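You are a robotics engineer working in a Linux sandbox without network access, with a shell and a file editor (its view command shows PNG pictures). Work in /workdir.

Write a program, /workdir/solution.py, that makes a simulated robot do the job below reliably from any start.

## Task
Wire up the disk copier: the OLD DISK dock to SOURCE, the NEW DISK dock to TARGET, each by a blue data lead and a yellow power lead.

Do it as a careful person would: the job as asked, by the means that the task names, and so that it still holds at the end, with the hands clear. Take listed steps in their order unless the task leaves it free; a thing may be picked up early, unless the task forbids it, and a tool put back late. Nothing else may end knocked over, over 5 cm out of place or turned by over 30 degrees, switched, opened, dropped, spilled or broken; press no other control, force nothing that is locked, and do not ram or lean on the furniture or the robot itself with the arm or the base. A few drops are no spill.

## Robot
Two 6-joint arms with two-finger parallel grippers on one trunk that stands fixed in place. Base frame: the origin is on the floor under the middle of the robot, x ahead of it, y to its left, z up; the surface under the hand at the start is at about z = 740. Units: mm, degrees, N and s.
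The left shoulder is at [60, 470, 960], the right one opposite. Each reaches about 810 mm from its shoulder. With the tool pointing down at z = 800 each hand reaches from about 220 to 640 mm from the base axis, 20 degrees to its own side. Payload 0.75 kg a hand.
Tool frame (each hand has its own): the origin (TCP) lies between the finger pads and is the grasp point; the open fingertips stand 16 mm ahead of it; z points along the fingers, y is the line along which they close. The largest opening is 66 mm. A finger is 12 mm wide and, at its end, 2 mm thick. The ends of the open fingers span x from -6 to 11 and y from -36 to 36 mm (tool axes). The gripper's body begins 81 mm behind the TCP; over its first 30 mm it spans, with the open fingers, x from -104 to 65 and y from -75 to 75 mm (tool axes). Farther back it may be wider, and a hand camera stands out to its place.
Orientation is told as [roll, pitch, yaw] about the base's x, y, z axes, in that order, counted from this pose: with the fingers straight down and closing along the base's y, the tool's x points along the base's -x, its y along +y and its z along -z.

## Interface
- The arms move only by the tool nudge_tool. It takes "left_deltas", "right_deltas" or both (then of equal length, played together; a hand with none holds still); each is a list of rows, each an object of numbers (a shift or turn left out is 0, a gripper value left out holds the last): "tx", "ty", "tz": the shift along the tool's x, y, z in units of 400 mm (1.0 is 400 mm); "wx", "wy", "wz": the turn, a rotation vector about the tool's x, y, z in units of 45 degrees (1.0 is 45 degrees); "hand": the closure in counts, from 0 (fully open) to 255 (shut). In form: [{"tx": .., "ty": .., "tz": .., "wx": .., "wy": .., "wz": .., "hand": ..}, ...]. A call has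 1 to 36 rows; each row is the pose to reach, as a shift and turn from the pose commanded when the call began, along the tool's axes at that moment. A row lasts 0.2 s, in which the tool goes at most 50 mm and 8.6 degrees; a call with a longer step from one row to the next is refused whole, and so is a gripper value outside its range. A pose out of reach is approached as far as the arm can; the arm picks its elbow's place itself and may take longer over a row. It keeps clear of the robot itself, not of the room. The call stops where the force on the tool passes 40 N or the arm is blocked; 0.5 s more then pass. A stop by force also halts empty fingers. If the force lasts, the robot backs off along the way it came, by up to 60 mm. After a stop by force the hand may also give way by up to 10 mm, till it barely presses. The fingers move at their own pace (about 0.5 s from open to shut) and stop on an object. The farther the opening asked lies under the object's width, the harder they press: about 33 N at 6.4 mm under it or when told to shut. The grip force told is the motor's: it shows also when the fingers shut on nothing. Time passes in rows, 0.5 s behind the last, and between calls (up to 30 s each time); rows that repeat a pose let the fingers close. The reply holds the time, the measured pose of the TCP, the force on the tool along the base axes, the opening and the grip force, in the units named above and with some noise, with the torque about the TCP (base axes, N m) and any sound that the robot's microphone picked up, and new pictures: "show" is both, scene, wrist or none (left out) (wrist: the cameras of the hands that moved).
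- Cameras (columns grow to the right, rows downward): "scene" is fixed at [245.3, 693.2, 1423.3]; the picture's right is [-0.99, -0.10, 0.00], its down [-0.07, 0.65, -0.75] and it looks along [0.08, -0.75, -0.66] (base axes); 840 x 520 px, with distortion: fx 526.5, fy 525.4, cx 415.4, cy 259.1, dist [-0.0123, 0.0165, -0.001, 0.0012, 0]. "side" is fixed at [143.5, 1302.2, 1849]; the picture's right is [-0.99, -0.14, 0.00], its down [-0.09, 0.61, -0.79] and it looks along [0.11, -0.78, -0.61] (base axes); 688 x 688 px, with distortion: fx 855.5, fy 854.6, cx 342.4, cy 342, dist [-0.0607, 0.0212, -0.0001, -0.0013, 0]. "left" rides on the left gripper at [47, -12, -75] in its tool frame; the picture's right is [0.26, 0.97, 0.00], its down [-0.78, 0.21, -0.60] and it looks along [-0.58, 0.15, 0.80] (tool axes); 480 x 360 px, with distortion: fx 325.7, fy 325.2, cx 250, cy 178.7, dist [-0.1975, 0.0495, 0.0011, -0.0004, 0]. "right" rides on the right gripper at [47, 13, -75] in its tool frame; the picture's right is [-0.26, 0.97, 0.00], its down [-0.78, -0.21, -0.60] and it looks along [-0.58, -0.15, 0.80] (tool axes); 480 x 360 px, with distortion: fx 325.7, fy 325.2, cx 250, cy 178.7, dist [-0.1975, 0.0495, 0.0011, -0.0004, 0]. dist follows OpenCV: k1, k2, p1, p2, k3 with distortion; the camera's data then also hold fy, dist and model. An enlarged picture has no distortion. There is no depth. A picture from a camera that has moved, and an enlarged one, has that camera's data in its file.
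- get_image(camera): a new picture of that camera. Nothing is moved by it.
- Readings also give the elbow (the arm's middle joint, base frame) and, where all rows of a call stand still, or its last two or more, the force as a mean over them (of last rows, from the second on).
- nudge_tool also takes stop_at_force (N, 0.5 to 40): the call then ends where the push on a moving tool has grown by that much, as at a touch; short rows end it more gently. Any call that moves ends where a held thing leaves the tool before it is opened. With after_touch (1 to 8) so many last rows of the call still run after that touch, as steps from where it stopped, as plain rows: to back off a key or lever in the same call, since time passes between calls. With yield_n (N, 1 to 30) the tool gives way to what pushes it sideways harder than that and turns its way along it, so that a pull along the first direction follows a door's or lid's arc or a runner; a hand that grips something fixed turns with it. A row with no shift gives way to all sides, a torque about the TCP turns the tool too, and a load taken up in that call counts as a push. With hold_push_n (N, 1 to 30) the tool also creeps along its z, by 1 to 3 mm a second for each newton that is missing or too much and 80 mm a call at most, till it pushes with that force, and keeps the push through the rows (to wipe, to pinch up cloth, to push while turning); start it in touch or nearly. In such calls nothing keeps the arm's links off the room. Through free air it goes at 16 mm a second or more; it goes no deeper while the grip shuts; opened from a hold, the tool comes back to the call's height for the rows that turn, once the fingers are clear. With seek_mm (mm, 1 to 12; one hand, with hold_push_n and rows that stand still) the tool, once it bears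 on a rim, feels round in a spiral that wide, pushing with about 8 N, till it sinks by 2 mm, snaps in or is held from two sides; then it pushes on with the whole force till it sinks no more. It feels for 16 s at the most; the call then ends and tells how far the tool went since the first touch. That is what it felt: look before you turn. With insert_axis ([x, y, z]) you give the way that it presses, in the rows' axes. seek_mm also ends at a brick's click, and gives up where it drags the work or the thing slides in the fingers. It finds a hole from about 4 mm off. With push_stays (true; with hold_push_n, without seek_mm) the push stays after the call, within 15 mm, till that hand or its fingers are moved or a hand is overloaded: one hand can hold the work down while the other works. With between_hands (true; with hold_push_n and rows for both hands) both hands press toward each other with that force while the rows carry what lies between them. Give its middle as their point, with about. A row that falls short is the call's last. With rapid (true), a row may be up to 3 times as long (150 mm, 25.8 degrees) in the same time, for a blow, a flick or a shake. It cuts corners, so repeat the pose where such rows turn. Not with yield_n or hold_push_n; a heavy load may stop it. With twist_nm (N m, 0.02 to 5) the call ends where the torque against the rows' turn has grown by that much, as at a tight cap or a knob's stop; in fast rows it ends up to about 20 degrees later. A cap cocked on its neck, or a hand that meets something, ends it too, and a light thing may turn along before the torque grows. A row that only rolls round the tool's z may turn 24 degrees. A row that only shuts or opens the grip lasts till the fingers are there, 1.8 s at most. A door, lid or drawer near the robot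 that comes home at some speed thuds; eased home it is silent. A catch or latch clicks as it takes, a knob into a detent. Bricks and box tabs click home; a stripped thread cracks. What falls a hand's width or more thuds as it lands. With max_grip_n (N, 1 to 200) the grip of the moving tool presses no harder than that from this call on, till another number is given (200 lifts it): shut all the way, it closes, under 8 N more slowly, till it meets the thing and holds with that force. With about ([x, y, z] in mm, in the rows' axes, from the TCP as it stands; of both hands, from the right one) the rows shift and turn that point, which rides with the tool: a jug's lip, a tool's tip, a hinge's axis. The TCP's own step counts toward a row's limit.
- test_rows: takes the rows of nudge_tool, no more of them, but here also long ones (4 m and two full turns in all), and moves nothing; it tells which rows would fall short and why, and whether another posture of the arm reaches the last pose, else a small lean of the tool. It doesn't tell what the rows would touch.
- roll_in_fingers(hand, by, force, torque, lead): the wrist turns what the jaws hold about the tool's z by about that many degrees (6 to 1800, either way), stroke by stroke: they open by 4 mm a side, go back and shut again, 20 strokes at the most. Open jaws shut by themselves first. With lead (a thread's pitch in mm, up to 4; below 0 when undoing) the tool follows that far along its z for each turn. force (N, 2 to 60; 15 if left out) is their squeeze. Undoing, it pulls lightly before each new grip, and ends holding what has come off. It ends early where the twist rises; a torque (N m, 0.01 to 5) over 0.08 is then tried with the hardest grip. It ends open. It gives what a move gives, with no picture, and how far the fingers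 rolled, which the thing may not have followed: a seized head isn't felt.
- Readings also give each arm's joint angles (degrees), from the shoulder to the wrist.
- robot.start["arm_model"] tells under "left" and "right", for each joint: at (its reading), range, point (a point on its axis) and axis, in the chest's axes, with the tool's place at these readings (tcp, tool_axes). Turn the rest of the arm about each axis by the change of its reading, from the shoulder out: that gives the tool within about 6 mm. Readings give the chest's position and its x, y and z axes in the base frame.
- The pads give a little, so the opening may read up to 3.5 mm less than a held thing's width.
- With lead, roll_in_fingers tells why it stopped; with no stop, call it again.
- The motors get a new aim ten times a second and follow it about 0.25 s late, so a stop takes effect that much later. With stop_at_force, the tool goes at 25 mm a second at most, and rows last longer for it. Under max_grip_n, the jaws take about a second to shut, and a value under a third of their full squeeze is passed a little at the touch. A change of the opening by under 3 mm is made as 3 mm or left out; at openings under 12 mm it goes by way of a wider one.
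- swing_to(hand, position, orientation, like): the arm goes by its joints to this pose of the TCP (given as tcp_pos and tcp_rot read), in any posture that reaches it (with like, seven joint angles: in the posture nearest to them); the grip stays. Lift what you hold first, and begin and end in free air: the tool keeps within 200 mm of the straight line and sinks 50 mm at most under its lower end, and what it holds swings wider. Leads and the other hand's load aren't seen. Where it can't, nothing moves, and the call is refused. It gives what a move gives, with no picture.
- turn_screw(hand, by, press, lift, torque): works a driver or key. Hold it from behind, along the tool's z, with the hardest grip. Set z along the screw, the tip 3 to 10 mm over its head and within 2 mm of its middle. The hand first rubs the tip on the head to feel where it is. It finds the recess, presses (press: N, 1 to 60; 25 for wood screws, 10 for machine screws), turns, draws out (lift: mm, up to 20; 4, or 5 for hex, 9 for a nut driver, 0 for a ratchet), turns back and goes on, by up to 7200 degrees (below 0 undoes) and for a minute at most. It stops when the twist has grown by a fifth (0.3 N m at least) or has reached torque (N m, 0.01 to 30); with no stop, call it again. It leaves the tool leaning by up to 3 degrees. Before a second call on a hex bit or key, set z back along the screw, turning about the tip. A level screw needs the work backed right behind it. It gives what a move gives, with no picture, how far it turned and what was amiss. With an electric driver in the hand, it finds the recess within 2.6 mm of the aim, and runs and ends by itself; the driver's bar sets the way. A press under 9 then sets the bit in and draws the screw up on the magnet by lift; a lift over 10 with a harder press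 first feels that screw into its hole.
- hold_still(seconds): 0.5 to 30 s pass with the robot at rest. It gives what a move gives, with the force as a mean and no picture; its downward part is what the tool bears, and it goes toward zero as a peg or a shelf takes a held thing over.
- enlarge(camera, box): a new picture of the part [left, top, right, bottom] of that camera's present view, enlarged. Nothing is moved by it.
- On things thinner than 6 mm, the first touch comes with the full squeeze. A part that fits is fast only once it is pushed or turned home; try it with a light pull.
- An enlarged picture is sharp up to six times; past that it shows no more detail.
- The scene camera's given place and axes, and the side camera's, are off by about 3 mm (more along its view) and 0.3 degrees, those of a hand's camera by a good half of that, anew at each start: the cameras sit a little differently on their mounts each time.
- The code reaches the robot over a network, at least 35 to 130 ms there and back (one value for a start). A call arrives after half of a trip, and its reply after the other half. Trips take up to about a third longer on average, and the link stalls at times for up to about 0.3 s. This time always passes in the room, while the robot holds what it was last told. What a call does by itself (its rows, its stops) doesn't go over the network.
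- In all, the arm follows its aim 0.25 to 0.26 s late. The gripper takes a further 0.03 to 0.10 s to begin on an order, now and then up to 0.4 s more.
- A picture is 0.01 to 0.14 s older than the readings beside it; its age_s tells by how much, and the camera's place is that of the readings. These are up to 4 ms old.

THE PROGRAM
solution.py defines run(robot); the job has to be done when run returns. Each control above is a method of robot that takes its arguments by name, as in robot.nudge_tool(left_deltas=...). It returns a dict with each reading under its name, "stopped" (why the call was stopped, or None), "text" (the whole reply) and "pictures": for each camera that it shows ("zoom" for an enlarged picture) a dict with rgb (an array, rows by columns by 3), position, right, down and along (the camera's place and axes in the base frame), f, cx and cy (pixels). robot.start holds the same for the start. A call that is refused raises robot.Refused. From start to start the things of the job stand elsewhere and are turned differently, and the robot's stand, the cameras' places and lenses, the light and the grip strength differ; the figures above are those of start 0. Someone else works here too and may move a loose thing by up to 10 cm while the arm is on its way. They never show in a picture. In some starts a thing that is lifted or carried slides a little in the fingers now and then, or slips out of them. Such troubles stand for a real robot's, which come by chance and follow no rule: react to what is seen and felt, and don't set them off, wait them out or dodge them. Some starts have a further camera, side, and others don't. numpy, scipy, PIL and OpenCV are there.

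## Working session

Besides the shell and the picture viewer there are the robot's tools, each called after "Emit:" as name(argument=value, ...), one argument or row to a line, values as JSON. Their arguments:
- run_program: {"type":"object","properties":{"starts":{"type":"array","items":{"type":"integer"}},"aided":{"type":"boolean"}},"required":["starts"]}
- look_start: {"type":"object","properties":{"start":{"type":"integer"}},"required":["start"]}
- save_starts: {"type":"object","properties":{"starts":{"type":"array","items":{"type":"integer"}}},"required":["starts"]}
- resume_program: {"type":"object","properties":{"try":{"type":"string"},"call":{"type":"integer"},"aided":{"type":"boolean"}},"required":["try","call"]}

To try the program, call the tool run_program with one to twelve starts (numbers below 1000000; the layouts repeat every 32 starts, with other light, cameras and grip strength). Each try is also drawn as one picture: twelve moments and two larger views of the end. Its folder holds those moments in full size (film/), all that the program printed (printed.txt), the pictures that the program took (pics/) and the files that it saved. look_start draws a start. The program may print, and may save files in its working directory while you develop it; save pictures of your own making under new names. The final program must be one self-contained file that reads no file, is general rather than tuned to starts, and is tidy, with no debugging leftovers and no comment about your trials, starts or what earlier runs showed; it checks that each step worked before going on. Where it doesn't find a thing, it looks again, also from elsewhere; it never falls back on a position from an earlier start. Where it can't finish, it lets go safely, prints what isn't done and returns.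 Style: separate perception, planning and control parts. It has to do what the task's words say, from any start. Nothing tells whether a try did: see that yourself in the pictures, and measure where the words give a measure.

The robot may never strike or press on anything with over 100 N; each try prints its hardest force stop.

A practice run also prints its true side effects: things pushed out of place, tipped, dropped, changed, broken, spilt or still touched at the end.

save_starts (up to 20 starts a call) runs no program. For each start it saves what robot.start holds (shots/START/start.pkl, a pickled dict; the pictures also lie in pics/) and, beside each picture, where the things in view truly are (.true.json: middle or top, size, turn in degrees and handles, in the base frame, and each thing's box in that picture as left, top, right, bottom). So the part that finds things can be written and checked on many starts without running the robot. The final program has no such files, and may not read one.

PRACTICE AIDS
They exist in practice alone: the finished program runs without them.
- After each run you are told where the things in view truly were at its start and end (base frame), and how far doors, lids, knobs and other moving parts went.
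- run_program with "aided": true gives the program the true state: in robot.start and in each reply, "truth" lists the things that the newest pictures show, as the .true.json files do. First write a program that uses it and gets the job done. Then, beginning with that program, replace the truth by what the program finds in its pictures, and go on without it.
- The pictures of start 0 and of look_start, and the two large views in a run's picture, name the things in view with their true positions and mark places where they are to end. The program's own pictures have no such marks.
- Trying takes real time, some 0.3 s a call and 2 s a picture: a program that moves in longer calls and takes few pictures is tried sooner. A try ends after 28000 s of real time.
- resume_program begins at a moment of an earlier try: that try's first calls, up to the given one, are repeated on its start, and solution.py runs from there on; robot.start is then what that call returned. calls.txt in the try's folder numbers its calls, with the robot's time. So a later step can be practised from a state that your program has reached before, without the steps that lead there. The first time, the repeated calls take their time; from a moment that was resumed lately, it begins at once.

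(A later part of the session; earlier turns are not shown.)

View /workdir/v.png

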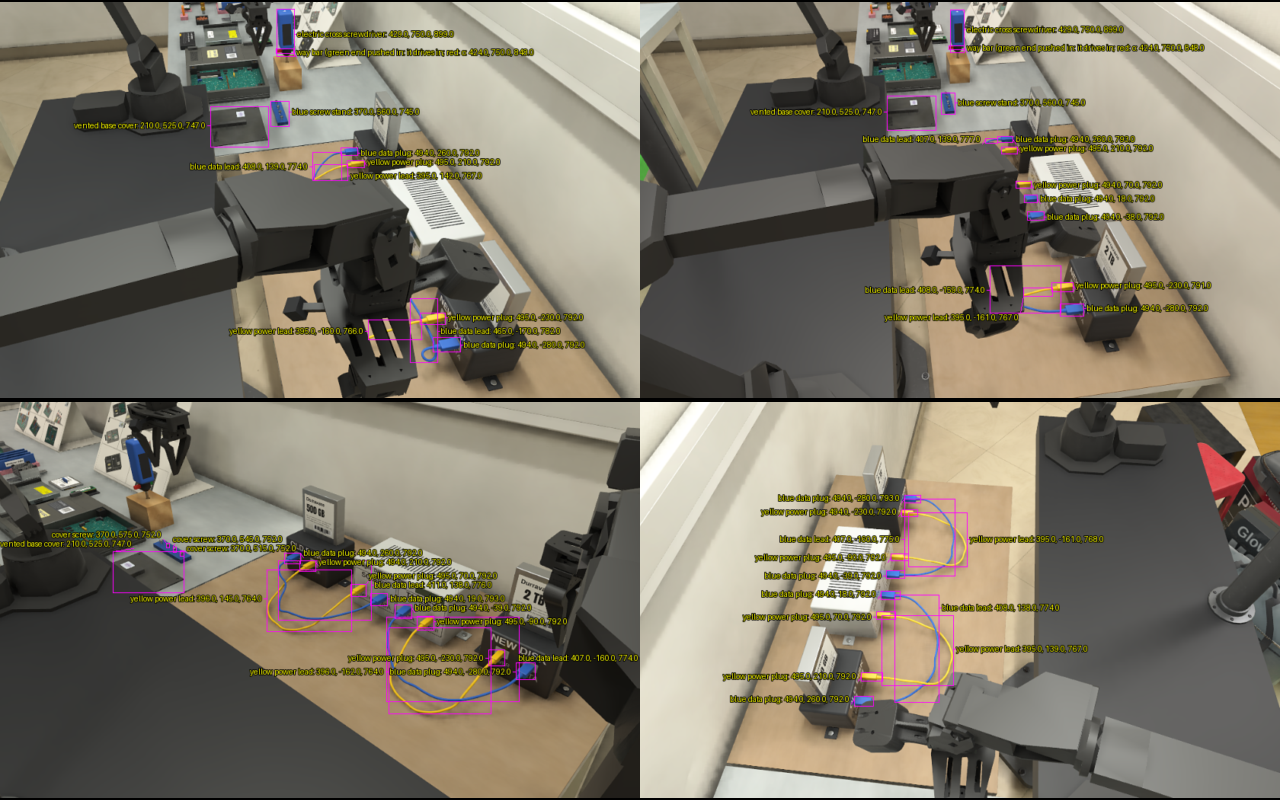

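Emit:
run_program(
  starts=[400001,400003,400006,400009,400010,400014,400016,400017,400023,400026,400028,400004],
)

```text
start 400001: the program ran to its end; ended at 678 s after 477 calls; force stops 0; side effects: none; picture: runs/038_start400001/film.png
truly, at the start (base frame, mm): blue data lead middle [282.0, -86.0, 744.0]; blue data plug middle [353.0, 13.0, 745.0], turned -65.0 degrees; blue data plug middle [402.0, -97.0, 745.0], turned -66.0 degrees; blue data lead middle [335.0, -122.0, 743.0]; blue data plug middle [432.0, -50.0, 745.0], turned -83.0 degrees; blue data plug middle [446.0, -169.0, 745.0], turned -83.0 degrees; yellow power lead middle [343.0, 308.0, 743.0]; yellow power plug middle [464.0, 304.0, 745.0], turned -122.0 degrees; yellow power plug middle [400.0, 202.0, 745.0], turned -122.0 degrees; yellow power lead middle [317.0, -270.0, 743.0]; yellow power plug middle [433.0, -236.0, 745.0], turned -104.0 degrees; yellow power plug middle [404.0, -353.0, 745.0], turned -104.0 degrees
truly, at the end (base frame, mm): blue data lead middle [407.0, 140.0, 777.0]; blue data plug middle [494.0, 260.0, 793.0], turned -90.0 degrees; blue data plug middle [494.0, 19.0, 792.0], turned -92.0 degrees; blue data lead middle [408.0, -159.0, 774.0]; blue data plug middle [494.0, -38.0, 792.0], turned -89.0 degrees; blue data plug middle [494.0, -280.0, 792.0], turned -90.0 degrees; yellow power lead middle [395.0, 140.0, 767.0]; yellow power plug middle [495.0, 210.0, 792.0], turned -90.0 degrees; yellow power plug middle [495.0, 70.0, 792.0], turned -90.0 degrees; yellow power lead middle [395.0, -161.0, 767.0]; yellow power plug middle [495.0, -90.0, 792.0], turned -90.0 degrees; yellow power plug middle [495.0, -230.0, 792.0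], turned -90.0 degrees; vented base cover middle [210.0, 525.0, 747.0], turned -90.0 degrees; blue screw stand middle [370.0, 560.0, 745.0], turned -90.0 degrees; electric cross screwdriver middle [429.0, 750.0, 899.0], turned -90.0 degrees; way bar (green end pushed in: it drives in; red: o middle [424.0, 750.0, 848.0], slid to 5.0 (shut -5.0, open 5.0)
truly, parts that move: electric cross screwdriver shaft turns from 0 (shut) to 360 (open) degrees: 0 at the start, 0 to 0 on the way, 0 at the end; way bar (green end pushed in: it drives in; red: o slides from -5 (shut) to 5 (open) mm: 5 at the start, 5 to 5 on the way, 5 at the end
All four leads are plugged in.

start 400003: the program ran to its end; ended at 725 s after 499 calls; force stops 0; side effects: none; picture: runs/038_start400003/film.png
truly, at the start (base frame, mm): blue data lead middle [346.0, 67.0, 743.0]; blue data plug middle [441.0, 141.0, 745.0], turned -82.0 degrees; blue data plug middle [458.0, 22.0, 745.0], turned -82.0 degrees; blue data lead middle [308.0, -34.0, 744.0]; blue data plug middle [384.0, 62.0, 745.0], turned -67.0 degrees; blue data plug middle [426.0, -50.0, 745.0], turned -67.0 degrees; yellow power lead middle [317.0, 236.0, 743.0]; yellow power plug middle [391.0, 332.0, 745.0], turned -68.0 degrees; yellow power plug middle [437.0, 221.0, 745.0], turned -68.0 degrees; yellow power lead middle [353.0, -273.0, 743.0]; yellow power plug middle [460.0, -217.0, 745.0], turned -92.0 degrees; yellow power plug middle [456.0, -337.0, 745.0], turned -92.0 degrees
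truly, at the end (base frame, mm): blue data lead middle [408.0, 139.0, 774.0]; blue data plug middle [494.0, 260.0, 793.0], turned -90.0 degrees; blue data plug middle [494.0, 18.0, 792.0], turned -91.0 degrees; blue data lead middle [408.0, -159.0, 774.0]; blue data plug middle [494.0, -38.0, 792.0], turned -89.0 degrees; blue data plug middle [494.0, -280.0, 792.0], turned -90.0 degrees; yellow power lead middle [396.0, 141.0, 767.0]; yellow power plug middle [495.0, 210.0, 792.0], turned -90.0 degrees; yellow power plug middle [495.0, 70.0, 792.0], turned -90.0 degrees; yellow power lead middle [395.0, -161.0, 768.0]; yellow power plug middle [495.0, -90.0, 792.0], turned -90.0 degrees; yellow power plug middle [495.0, -230.0, 792.0], turned -90.0 degrees; cover screw middle [370.0, 545.0, 752.0], turned -90.0 degrees; vented base cover middle [210.0, 525.0, 747.0], turned -90.0 degrees; blue screw stand middle [370.0, 560.0, 745.0], turned -90.0 degrees; electric cross screwdriver middle [429.0, 750.0, 899.0], turned -90.0 degrees
truly, parts that move: way bar (green end pushed in: it drives in; red: o slides from -5 (shut) to 5 (open) mm: 5 at the start, 5 to 5 on the way, 5 at the end
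All four leads are plugged in.

start 400006: the program ran to its end; ended at 612 s after 440 calls; force stops 0; side effects: none; picture: runs/038_start400006/film.png
truly, at the start (base frame, mm): blue data lead middle [321.0, 103.0, 743.0]; blue data plug middle [441.0, 123.0, 745.0], turned -109.0 degrees; blue data plug middle [397.0, 10.0, 745.0], turned -111.0 degrees; blue data lead middle [346.0, -96.0, 743.0]; blue data plug middle [451.0, -36.0, 745.0], turned -90.0 degrees; blue data plug middle [451.0, -156.0, 745.0], turned -90.0 degrees; yellow power lead middle [335.0, 153.0, 744.0]; yellow power plug middle [449.0, 188.0, 745.0], turned -102.0 degrees; yellow power plug middle [426.0, 71.0, 745.0], turned -104.0 degrees; yellow power lead middle [291.0, -269.0, 743.0]; yellow power plug middle [382.0, -189.0, 745.0], turned -78.0 degrees; yellow power plug middle [406.0, -306.0, 745.0], turned -78.0 degrees
truly, at the end (base frame, mm): blue data lead middle [409.0, 139.0, 774.0]; blue data plug middle [494.0, 260.0, 793.0], turned -90.0 degrees; blue data plug middle [494.0, 18.0, 792.0], turned -91.0 degrees; blue data lead middle [408.0, -159.0, 774.0]; blue data plug middle [494.0, -39.0, 792.0], turned -89.0 degrees; blue data plug middle [494.0, -280.0, 792.0], turned -90.0 degrees; yellow power lead middle [395.0, 140.0, 766.0]; yellow power plug middle [495.0, 210.0, 792.0], turned -90.0 degrees; yellow power plug middle [495.0, 70.0, 792.0], turned -90.0 degrees; yellow power lead middle [395.0, -161.0, 767.0]; yellow power plug middle [495.0, -90.0, 792.0], turned -90.0 degrees; yellow power plug middle [495.0, -230.0, 792.0], turned -90.0 degrees; cover screw middle [370.0, 515.0, 752.0], turned -90.0 degrees; cover screw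 middle [370.0, 545.0, 752.0], turned -90.0 degrees; vented base cover middle [210.0, 525.0, 747.0], turned -90.0 degrees; blue screw stand middle [370.0, 560.0, 745.0], turned -90.0 degrees
All four leads are plugged in.

start 400009: the program ran to its end; ended at 728 s after 491 calls; force stops 0; side effects: none; picture: runs/038_start400009/film.png
truly, at the start (base frame, mm): blue data lead middle [312.0, 96.0, 744.0]; blue data plug middle [419.0, 155.0, 745.0], turned -92.0 degrees; blue data plug middle [415.0, 33.0, 745.0], turned -91.0 degrees; blue data lead middle [310.0, -67.0, 743.0]; blue data plug middle [422.0, -21.0, 745.0], turned -97.0 degrees; blue data plug middle [406.0, -140.0, 745.0], turned -97.0 degrees; yellow power lead middle [365.0, 191.0, 743.0]; yellow power plug middle [483.0, 213.0, 745.0], turned -108.0 degrees; yellow power plug middle [445.0, 99.0, 745.0], turned -108.0 degrees; yellow power lead middle [256.0, -171.0, 743.0]; yellow power plug middle [358.0, -105.0, 746.0], turned -86.0 degrees; yellow power plug middle [364.0, -225.0, 745.0], turned -87.0 degrees
truly, at the end (base frame, mm): blue data lead middle [407.0, 139.0, 774.0]; blue data plug middle [494.0, 260.0, 792.0], turned -89.0 degrees; blue data plug middle [494.0, 18.0, 793.0], turned -92.0 degrees; blue data lead middle [408.0, -159.0, 774.0]; blue data plug middle [494.0, -39.0, 792.0], turned -89.0 degrees; blue data plug middle [494.0, -280.0, 793.0], turned -90.0 degrees; yellow power lead middle [395.0, 140.0, 768.0]; yellow power plug middle [495.0, 210.0, 793.0], turned -90.0 degrees; yellow power plug middle [495.0, 70.0, 792.0], turned -90.0 degrees; yellow power lead middle [395.0, -161.0, 768.0]; yellow power plug middle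 [495.0, -90.0, 792.0], turned -90.0 degrees; yellow power plug middle [495.0, -230.0, 792.0], turned -90.0 degrees; vented base cover middle [210.0, 525.0, 747.0], turned -90.0 degrees; blue screw stand middle [370.0, 560.0, 745.0], turned -90.0 degrees; electric cross screwdriver middle [429.0, 750.0, 899.0], turned -90.0 degrees; way bar (green end pushed in: it drives in; red: o middle [424.0, 750.0, 848.0], slid to 5.0 (shut -5.0, open 5.0)
truly, parts that move: way bar (green end pushed in: it drives in; red: o slides from -5 (shut) to 5 (open) mm: 5 at the start, 5 to 5 on the way, 5 at the end
All four leads are plugged in.

start 400010: the program ran to its end; ended at 705 s after 495 calls; force stops 0; side effects: none; picture: runs/038_start400010/film.png
truly, at the start (base frame, mm): blue data lead middle [268.0, -28.0, 744.0]; blue data plug middle [370.0, 37.0, 745.0], turned -87.0 degrees; blue data plug middle [376.0, -83.0, 745.0], turned -87.0 degrees; blue data lead middle [298.0, -100.0, 743.0]; blue data plug middle [406.0, -45.0, 745.0], turned -93.0 degrees; blue data plug middle [400.0, -165.0, 745.0], turned -93.0 degrees; yellow power lead middle [350.0, 298.0, 743.0]; yellow power plug middle [471.0, 297.0, 745.0], turned -120.0 degrees; yellow power plug middle [411.0, 193.0, 745.0], turned -120.0 degrees; yellow power lead middle [336.0, -315.0, 743.0]; yellow power plug middle [429.0, -237.0, 745.0], turned -80.0 degrees; yellow power plug middle [450.0, -355.0, 745.0], turned -80.0 degrees; cover screw middle [370.0, 515.0, 752.0], turned -90.0 degrees
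truly, at the end (base frame, mm): blue data lead middle [407.0, 140.0, 778.0]; blue data plug middle [494.0, 260.0, 793.0], turned -90.0 degrees; blue data plug middle [494.0, 18.0, 792.0], turned -92.0 degrees; blue data lead middle [408.0, -159.0, 774.0]; blue data plug middle [494.0, -39.0, 792.0], turned -89.0 degrees; blue data plug middle [494.0, -280.0, 792.0], turned -90.0 degrees; yellow power lead middle [395.0, 140.0, 767.0]; yellow power plug middle [495.0, 210.0, 792.0], turned -90.0 degrees; yellow power plug middle [495.0, 70.0, 792.0], turned -90.0 degrees; yellow power lead middle [395.0, -161.0, 768.0]; yellow power plug middle [495.0, -90.0, 792.0], turned -90.0 degrees; yellow power plug middle [495.0, -230.0, 792.0], turned -90.0 degrees; vented base cover middle [210.0, 525.0, 747.0], turned -90.0 degrees; blue screw stand middle [370.0, 560.0, 745.0], turned -90.0 degrees; electric cross screwdriver middle [429.0, 750.0, 899.0], turned -90.0 degrees; way bar (green end pushed in: it drives in; red: o middle [424.0, 750.0, 848.0], slid to 5.0 (shut -5.0, open 5.0)
truly, parts that move: way bar (green end pushed in: it drives in; red: o slides from -5 (shut) to 5 (open) mm: 5 at the start, 5 to 5 on the way, 5 at the end
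All four leads are plugged in.

start 400014: the program ran to its end; ended at 639 s after 459 calls; force stops 0; side effects: none; picture: runs/038_start400014/film.png
truly, at the start (base frame, mm): blue data lead middle [330.0, 127.0, 743.0]; blue data plug middle [450.0, 118.0, 745.0], turned -124.0 degrees; blue data plug middle [384.0, 19.0, 745.0], turned -124.0 degrees; blue data lead middle [351.0, -90.0, 743.0]; blue data plug middle [459.0, -37.0, 745.0], turned -94.0 degrees; blue data plug middle [451.0, -157.0, 745.0], turned -94.0 degrees; yellow power lead middle [337.0, 312.0, 743.0]; yellow power plug middle [456.0, 331.0, 745.0], turned -111.0 degrees; yellow power plug middle [414.0, 219.0, 745.0], turned -111.0 degrees; yellow power lead middle [277.0, -166.0, 744.0]; yellow power plug middle [371.0, -89.0, 746.0], turned -81.0 degrees; yellow power plug middle [390.0, -208.0, 745.0], turned -81.0 degrees
truly, at the end (base frame, mm): blue data lead middle [408.0, 140.0, 774.0]; blue data plug middle [494.0, 260.0, 792.0], turned -90.0 degrees; blue data plug middle [494.0, 19.0, 792.0], turned -92.0 degrees; blue data lead middle [408.0, -159.0, 774.0]; blue data plug middle [494.0, -38.0, 792.0], turned -89.0 degrees; blue data plug middle [494.0, -280.0, 793.0], turned -90.0 degrees; yellow power lead middle [395.0, 141.0, 767.0]; yellow power plug middle [495.0, 210.0, 792.0], turned -90.0 degrees; yellow power plug middle [495.0, 70.0, 792.0], turned -90.0 degrees; yellow power lead middle [395.0, -160.0, 767.0]; yellow power plug middle [495.0, -90.0, 792.0], turned -90.0 degrees; yellow power plug middle [495.0, -230.0, 792.0], turned -90.0 degrees; vented base cover middle [210.0, 525.0, 747.0], turned -90.0 degrees; cover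 screw middle [370.0, 575.0, 752.0], turned -90.0 degrees; blue screw stand middle [370.0, 560.0, 745.0], turned -90.0 degrees; cover screw middle [370.0, 605.0, 752.0], turned -90.0 degrees
All four leads are plugged in.

start 400016: the program ran to its end; ended at 807 s after 538 calls; force stops 0; side effects: none; picture: runs/038_start400016/film.png
truly, at the start (base frame, mm): blue data lead middle [343.0, 6.0, 743.0]; blue data plug middle [436.0, 83.0, 745.0], turned -81.0 degrees; blue data plug middle [456.0, -36.0, 745.0], turned -80.0 degrees; blue data lead middle [334.0, -56.0, 744.0]; blue data plug middle [433.0, 11.0, 745.0], turned -86.0 degrees; blue data plug middle [443.0, -109.0, 745.0], turned -86.0 degrees; yellow power lead middle [324.0, 247.0, 743.0]; yellow power plug middle [439.0, 282.0, 745.0], turned -103.0 degrees; yellow power plug middle [412.0, 165.0, 745.0], turned -103.0 degrees; yellow power lead middle [287.0, -224.0, 743.0]; yellow power plug middle [371.0, -137.0, 745.0], turned -74.0 degrees; yellow power plug middle [404.0, -252.0, 745.0], turned -74.0 degrees
truly, at the end (base frame, mm): blue data lead middle [407.0, 189.0, 776.0]; blue data plug middle [495.0, 310.0, 792.0], turned -90.0 degrees; blue data plug middle [494.0, 68.0, 792.0], turned -90.0 degrees; blue data lead middle [408.0, -110.0, 773.0]; blue data plug middle [494.0, 11.0, 792.0], turned -88.0 degrees; blue data plug middle [494.0, -230.0, 792.0], turned -91.0 degrees; yellow power lead middle [395.0, 190.0, 767.0]; yellow power plug middle [495.0, 260.0, 792.0], turned -90.0 degrees; yellow power plug middle [495.0, 120.0, 792.0], turned -90.0 degrees; yellow power lead middle [394.0, -110.0, 770.0]; yellow power plug middle [495.0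, -40.0, 792.0], turned -90.0 degrees; yellow power plug middle [495.0, -180.0, 792.0], turned -90.0 degrees; vented base cover middle [210.0, 575.0, 747.0], turned -90.0 degrees; blue screw stand middle [370.0, 610.0, 745.0], turned -90.0 degrees; electric cross screwdriver middle [429.0, 800.0, 899.0], turned -90.0 degrees
truly, parts that move: way bar (green end pushed in: it drives in; red: o slides from -5 (shut) to 5 (open) mm: 5 at the start, 5 to 5 on the way, 5 at the end
All four leads are plugged in.

start 400017: the program ran to its end; ended at 690 s after 484 calls; force stops 0; side effects: none; picture: runs/038_start400017/film.png
truly, at the start (base frame, mm): blue data lead middle [341.0, 119.0, 743.0]; blue data plug middle [462.0, 128.0, 745.0], turned -115.0 degrees; blue data plug middle [409.0, 21.0, 745.0], turned -116.0 degrees; blue data lead middle [286.0, -11.0, 743.0]; blue data plug middle [373.0, 74.0, 745.0], turned -77.0 degrees; blue data plug middle [402.0, -45.0, 745.0], turned -76.0 degrees; yellow power lead middle [308.0, 249.0, 743.0]; yellow power plug middle [414.0, 301.0, 745.0], turned -89.0 degrees; yellow power plug middle [412.0, 189.0, 745.0], turned -95.0 degrees; yellow power lead middle [275.0, -231.0, 743.0]; yellow power plug middle [393.0, -207.0, 745.0], turned -108.0 degrees; yellow power plug middle [356.0, -321.0, 745.0], turned -108.0 degrees
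truly, at the end (base frame, mm): blue data lead middle [408.0, 139.0, 774.0]; blue data plug middle [494.0, 260.0, 793.0], turned -90.0 degrees; blue data plug middle [494.0, 19.0, 792.0], turned -91.0 degrees; blue data lead middle [407.0, -159.0, 777.0]; blue data plug middle [494.0, -38.0, 792.0], turned -89.0 degrees; blue data plug middle [494.0, -280.0, 793.0], turned -90.0 degrees; yellow power lead middle [395.0, 141.0, 767.0]; yellow power plug middle [495.0, 210.0, 792.0], turned -90.0 degrees; yellow power plug middle [495.0, 70.0, 792.0], turned -90.0 degrees; yellow power lead middle [395.0, -160.0, 768.0]; yellow power plug middle [494.0, -90.0, 792.0], turned -90.0 degrees; yellow power plug middle [495.0, -230.0, 792.0], turned -90.0 degrees; vented base cover middle [210.0, 525.0, 747.0], turned -90.0 degrees; blue screw stand middle [370.0, 560.0, 745.0], turned -90.0 degrees; electric cross screwdriver middle [429.0, 750.0, 899.0], turned -90.0 degrees; way bar (green end pushed in: it drives in; red: o middle [424.0, 750.0, 848.0], slid to 5.0 (shut -5.0, open 5.0)
truly, parts that move: way bar (green end pushed in: it drives in; red: o slides from -5 (shut) to 5 (open) mm: 5 at the start, 5 to 5 on the way, 5 at the end
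All four leads are plugged in.

start 400023: the program ran to its end; ended at 665 s after 462 calls; force stops 0; side effects: none; picture: runs/038_start400023/film.png
truly, at the start (base frame, mm): blue data lead middle [315.0, 102.0, 743.0]; blue data plug middle [430.0, 137.0, 745.0], turned -103.0 degrees; blue data plug middle [404.0, 20.0, 745.0], turned -103.0 degrees; blue data lead middle [317.0, -71.0, 743.0]; blue data plug middle [432.0, -32.0, 745.0], turned -101.0 degrees; blue data plug middle [409.0, -149.0, 745.0], turned -101.0 degrees; yellow power lead middle [303.0, 305.0, 743.0]; yellow power plug middle [423.0, 289.0, 745.0], turned -127.0 degrees; yellow power plug middle [350.0, 194.0, 745.0], turned -127.0 degrees; yellow power lead middle [334.0, -333.0, 743.0]; yellow power plug middle [412.0, -240.0, 745.0], turned -70.0 degrees; yellow power plug middle [453.0, -353.0, 745.0], turned -70.0 degrees
truly, at the end (base frame, mm): blue data lead middle [408.0, 139.0, 773.0]; blue data plug middle [494.0, 259.0, 792.0], turned -88.0 degrees; blue data plug middle [494.0, 18.0, 792.0], turned -91.0 degrees; blue data lead middle [408.0, -159.0, 774.0]; blue data plug middle [494.0, -39.0, 792.0], turned -89.0 degrees; blue data plug middle [494.0, -280.0, 792.0], turned -90.0 degrees; yellow power lead middle [394.0, 140.0, 771.0]; yellow power plug middle [495.0, 210.0, 793.0], turned -90.0 degrees; yellow power plug middle [495.0, 70.0, 792.0], turned -90.0 degrees; yellow power lead middle [395.0, -161.0, 768.0]; yellow power plug middle [494.0, -90.0, 792.0], turned -90.0 degrees; yellow power plug middle [494.0, -230.0, 792.0], turned -90.0 degrees; vented base cover middle [210.0, 525.0, 747.0], turned -90.0 degrees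; electric cross screwdriver middle [429.0, 750.0, 899.0], turned -90.0 degrees; tool block middle [430.0, 750.0, 775.0], turned -90.0 degrees
All four leads are plugged in.

start 400026: the program ran to its end; ended at 665 s after 475 calls; force stops 0; side effects: none; picture: runs/038_start400026/film.png
truly, at the start (base frame, mm): blue data lead middle [306.0, 56.0, 743.0]; blue data plug middle [405.0, 126.0, 745.0], turned -85.0 degrees; blue data plug middle [416.0, 6.0, 745.0], turned -85.0 degrees; blue data lead middle [327.0, -106.0, 743.0]; blue data plug middle [424.0, -35.0, 745.0], turned -84.0 degrees; blue data plug middle [437.0, -154.0, 745.0], turned -84.0 degrees; yellow power lead middle [305.0, 249.0, 743.0]; yellow power plug middle [422.0, 280.0, 745.0], turned -105.0 degrees; yellow power plug middle [392.0, 164.0, 745.0], turned -105.0 degrees; yellow power lead middle [354.0, -310.0, 743.0]; yellow power plug middle [463.0, -258.0, 745.0], turned -94.0 degrees; yellow power plug middle [454.0, -377.0, 745.0], turned -94.0 degrees
truly, at the end (base frame, mm): blue data lead middle [408.0, 139.0, 774.0]; blue data plug middle [494.0, 260.0, 792.0], turned -90.0 degrees; blue data plug middle [494.0, 19.0, 792.0], turned -91.0 degrees; blue data lead middle [408.0, -159.0, 774.0]; blue data plug middle [494.0, -38.0, 792.0], turned -89.0 degrees; blue data plug middle [494.0, -280.0, 793.0], turned -90.0 degrees; yellow power lead middle [395.0, 141.0, 767.0]; yellow power plug middle [495.0, 210.0, 792.0], turned -90.0 degrees; yellow power plug middle [495.0, 70.0, 792.0], turned -90.0 degrees; yellow power lead middle [395.0, -161.0, 767.0]; yellow power plug middle [494.0, -90.0, 792.0], turned -90.0 degrees; yellow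 power plug middle [495.0, -230.0, 792.0], turned -90.0 degrees; vented base cover middle [210.0, 525.0, 747.0], turned -90.0 degrees; blue screw stand middle [370.0, 560.0, 745.0], turned -90.0 degrees; electric cross screwdriver middle [429.0, 750.0, 899.0], turned -90.0 degrees; way bar (green end pushed in: it drives in; red: o middle [424.0, 750.0, 848.0], slid to 5.0 (shut -5.0, open 5.0)
truly, parts that move: way bar (green end pushed in: it drives in; red: o slides from -5 (shut) to 5 (open) mm: 5 at the start, 5 to 5 on the way, 5 at the end
All four leads are plugged in.

start 400028: the program ran to its end; ended at 952 s after 590 calls; force stops 0; side effects: none; picture: runs/038_start400028/film.png
truly, at the start (base frame, mm): blue data lead middle [274.0, 14.0, 743.0]; blue data plug middle [382.0, 69.0, 745.0], turned -92.0 degrees; blue data plug middle [376.0, -51.0, 745.0], turned -92.0 degrees; blue data lead middle [353.0, -115.0, 746.0]; blue data plug middle [454.0, -45.0, 745.0], turned -87.0 degrees; blue data plug middle [459.0, -165.0, 745.0], turned -87.0 degrees; yellow power lead middle [297.0, 226.0, 743.0]; yellow power plug middle [392.0, 300.0, 745.0], turned -82.0 degrees; yellow power plug middle [409.0, 182.0, 745.0], turned -82.0 degrees; yellow power lead middle [298.0, -146.0, 743.0]; yellow power plug middle [417.0, -126.0, 745.0], turned -111.0 degrees; yellow power plug middle [375.0, -239.0, 745.0], turned -111.0 degrees; cover screw middle [370.0, 515.0, 752.0], turned -90.0 degrees
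truly, at the end (base frame, mm): blue data lead middle [410.0, 138.0, 774.0]; blue data plug middle [494.0, 259.0, 792.0], turned -88.0 degrees; blue data plug middle [494.0, 18.0, 793.0], turned -90.0 degrees; blue data lead middle [414.0, -138.0, 775.0]; blue data plug middle [494.0, -38.0, 792.0], turned -88.0 degrees; blue data plug middle [494.0, -279.0, 791.0], turned -94.0 degrees; yellow power lead middle [395.0, 139.0, 766.0]; yellow power plug middle [495.0, 210.0, 792.0], turned -90.0 degrees; yellow power plug middle [495.0, 70.0, 792.0], turned -90.0 degrees; yellow power lead middle [403.0, -179.0, 769.0]; yellow power plug middle [495.0, -90.0, 792.0], turned -90.0 degrees; yellow power plug middle [495.0, -230.0, 792.0], turned -90.0 degrees; vented base cover middle [210.0, 525.0, 747.0], turned -90.0 degrees; blue screw stand middle [370.0, 560.0, 745.0], turned -90.0 degrees; electric cross screwdriver middle [429.0, 750.0, 899.0], turned -90.0 degrees; way bar (green end pushed in: it drives in; red: o middle [424.0, 750.0, 848.0], slid to 5.0 (shut -5.0, open 5.0)
truly, parts that move: way bar (green end pushed in: it drives in; red: o slides from -5 (shut) to 5 (open) mm: 5 at the start, 5 to 5 on the way, 5 at the end
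All four leads are plugged in.

start 400004: the program ran to its end; ended at 769 s after 512 calls; force stops 0; side effects: none; picture: runs/038_start400004/film.png
truly, at the start (base frame, mm): blue data lead middle [342.0, -59.0, 743.0]; blue data plug middle [421.0, 34.0, 745.0], turned -70.0 degrees; blue data plug middle [461.0, -79.0, 745.0], turned -70.0 degrees; blue data lead middle [317.0, 91.0, 745.0]; blue data plug middle [432.0, 90.0, 745.0], turned -124.0 degrees; blue data plug middle [379.0, -18.0, 745.0], turned -120.0 degrees; yellow power lead middle [336.0, 160.0, 743.0]; yellow power plug middle [399.0, 263.0, 745.0], turned -61.0 degrees; yellow power plug middle [458.0, 158.0, 745.0], turned -61.0 degrees; yellow power lead middle [283.0, -175.0, 743.0]; yellow power plug middle [375.0, -96.0, 746.0], turned -79.0 degrees; yellow power plug middle [397.0, -214.0, 745.0], turned -79.0 degrees; cover screw middle [370.0, 515.0, 752.0], turned -90.0 degrees
truly, at the end (base frame, mm): blue data lead middle [408.0, -159.0, 774.0]; blue data plug middle [494.0, -38.0, 792.0], turned -88.0 degrees; blue data plug middle [494.0, -280.0, 792.0], turned -90.0 degrees; blue data lead middle [407.0, 139.0, 773.0]; blue data plug middle [494.0, 259.0, 792.0], turned -88.0 degrees; blue data plug middle [494.0, 19.0, 792.0], turned -92.0 degrees; yellow power lead middle [395.0, 140.0, 767.0]; yellow power plug middle [495.0, 210.0, 792.0], turned -90.0 degrees; yellow power plug middle [494.0, 70.0, 792.0], turned -90.0 degrees; yellow power lead middle [395.0, -161.0, 767.0]; yellow power plug middle [495.0, -90.0, 792.0], turned -90.0 degrees; yellow power plug middle [495.0, -230.0, 792.0], turned -90.0 degrees; vented base cover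 middle [210.0, 525.0, 747.0], turned -90.0 degrees; tool block middle [430.0, 750.0, 775.0], turned -90.0 degrees
All four leads are plugged in.
```

```bash
cd /workdir; cmp solution.py bak/final037.py && echo same; awk 'length>120' solution.py | wc -l; grep -n -E "^import|^from|open\(|np\.(load|save)|imread|imwrite|print\(" solution.py; cat runs/03[78]_*/printed.txt | sort | uniq -c; ls runs/038_start400028/pics | tail -40 | tr '\n' ' '
```

```text
same
0
6:import copy
7:import itertools
8:from collections import Counter
9:from contextlib import suppress
10:from dataclasses import dataclass, replace
12:import cv2
13:import numpy as np
14:from scipy import ndimage
15:from scipy.spatial.transform import Rotation
2296:            print(f"Trying again: {trouble}")
2354:                print(f"Looking again: {trouble}")
2371:        print(f"Stopping: {trouble}")
2376:    print("Not done: " + "; ".join(undone) if undone else "All four leads are plugged in.")
     24 All four leads are plugged in.
600_left.json 600_left.png 602_left.json 602_left.png 604_left.json 604_left.png 606_left.json 606_left.png 610_right.json 610_right.png 611_zoom.json 611_zoom.png 614_right.json 614_right.png 615_zoom.json 615_zoom.png 618_right.json 618_right.png 619_zoom.json 619_zoom.png 622_right.json 622_right.png 623_zoom.json 623_zoom.png 628_left.json 628_left.png 629_zoom.json 629_zoom.png 632_left.json 632_left.png 633_zoom.json 633_zoom.png 636_left.json 636_left.png 637_zoom.json 637_zoom.png 641_left.json 641_left.png 642_zoom.json 642_zoom.png 
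```

View /workdir/runs/038_start400028/film.png

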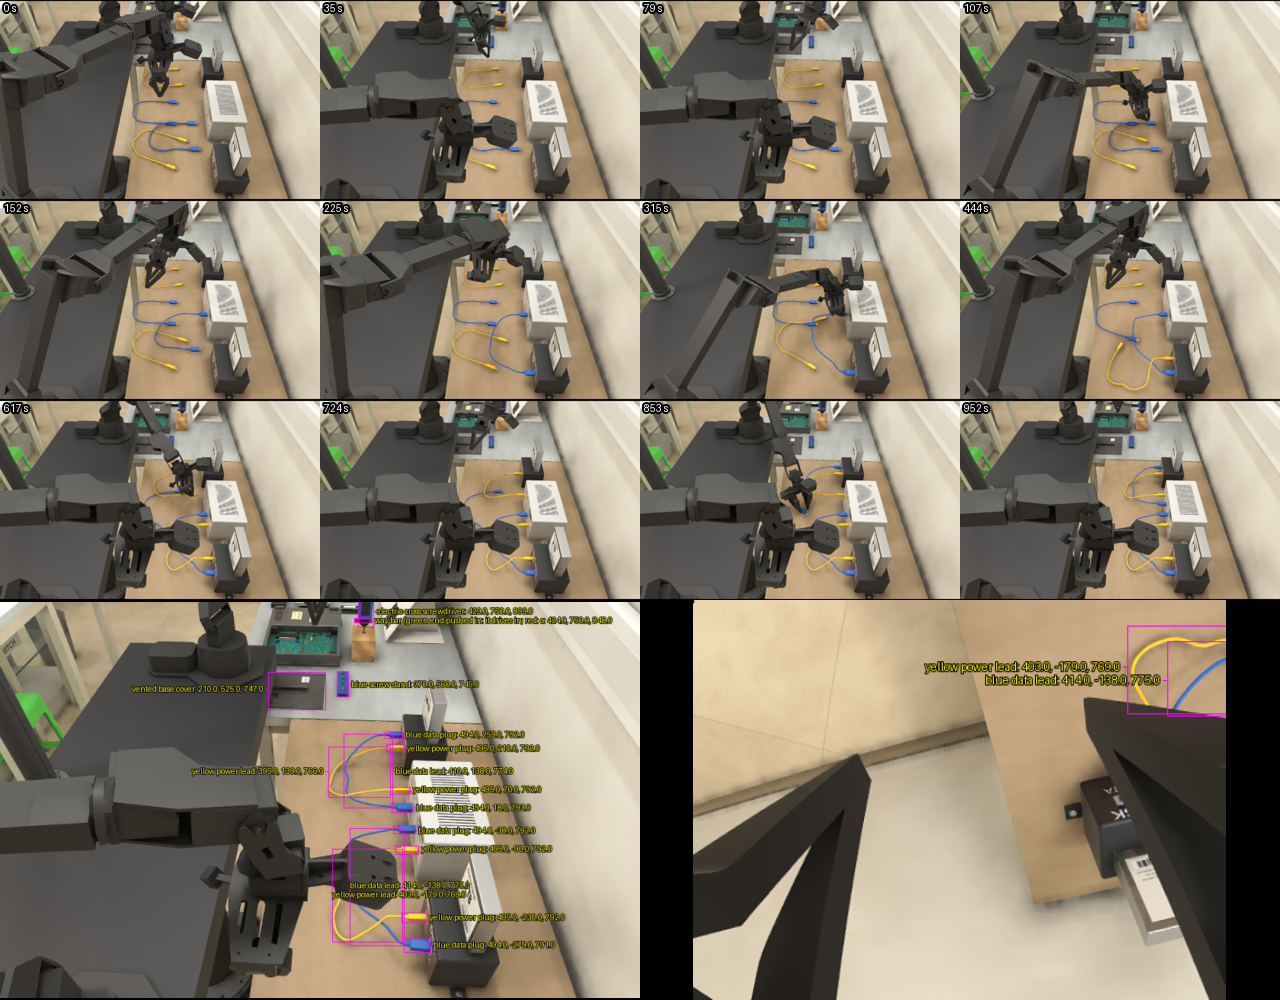

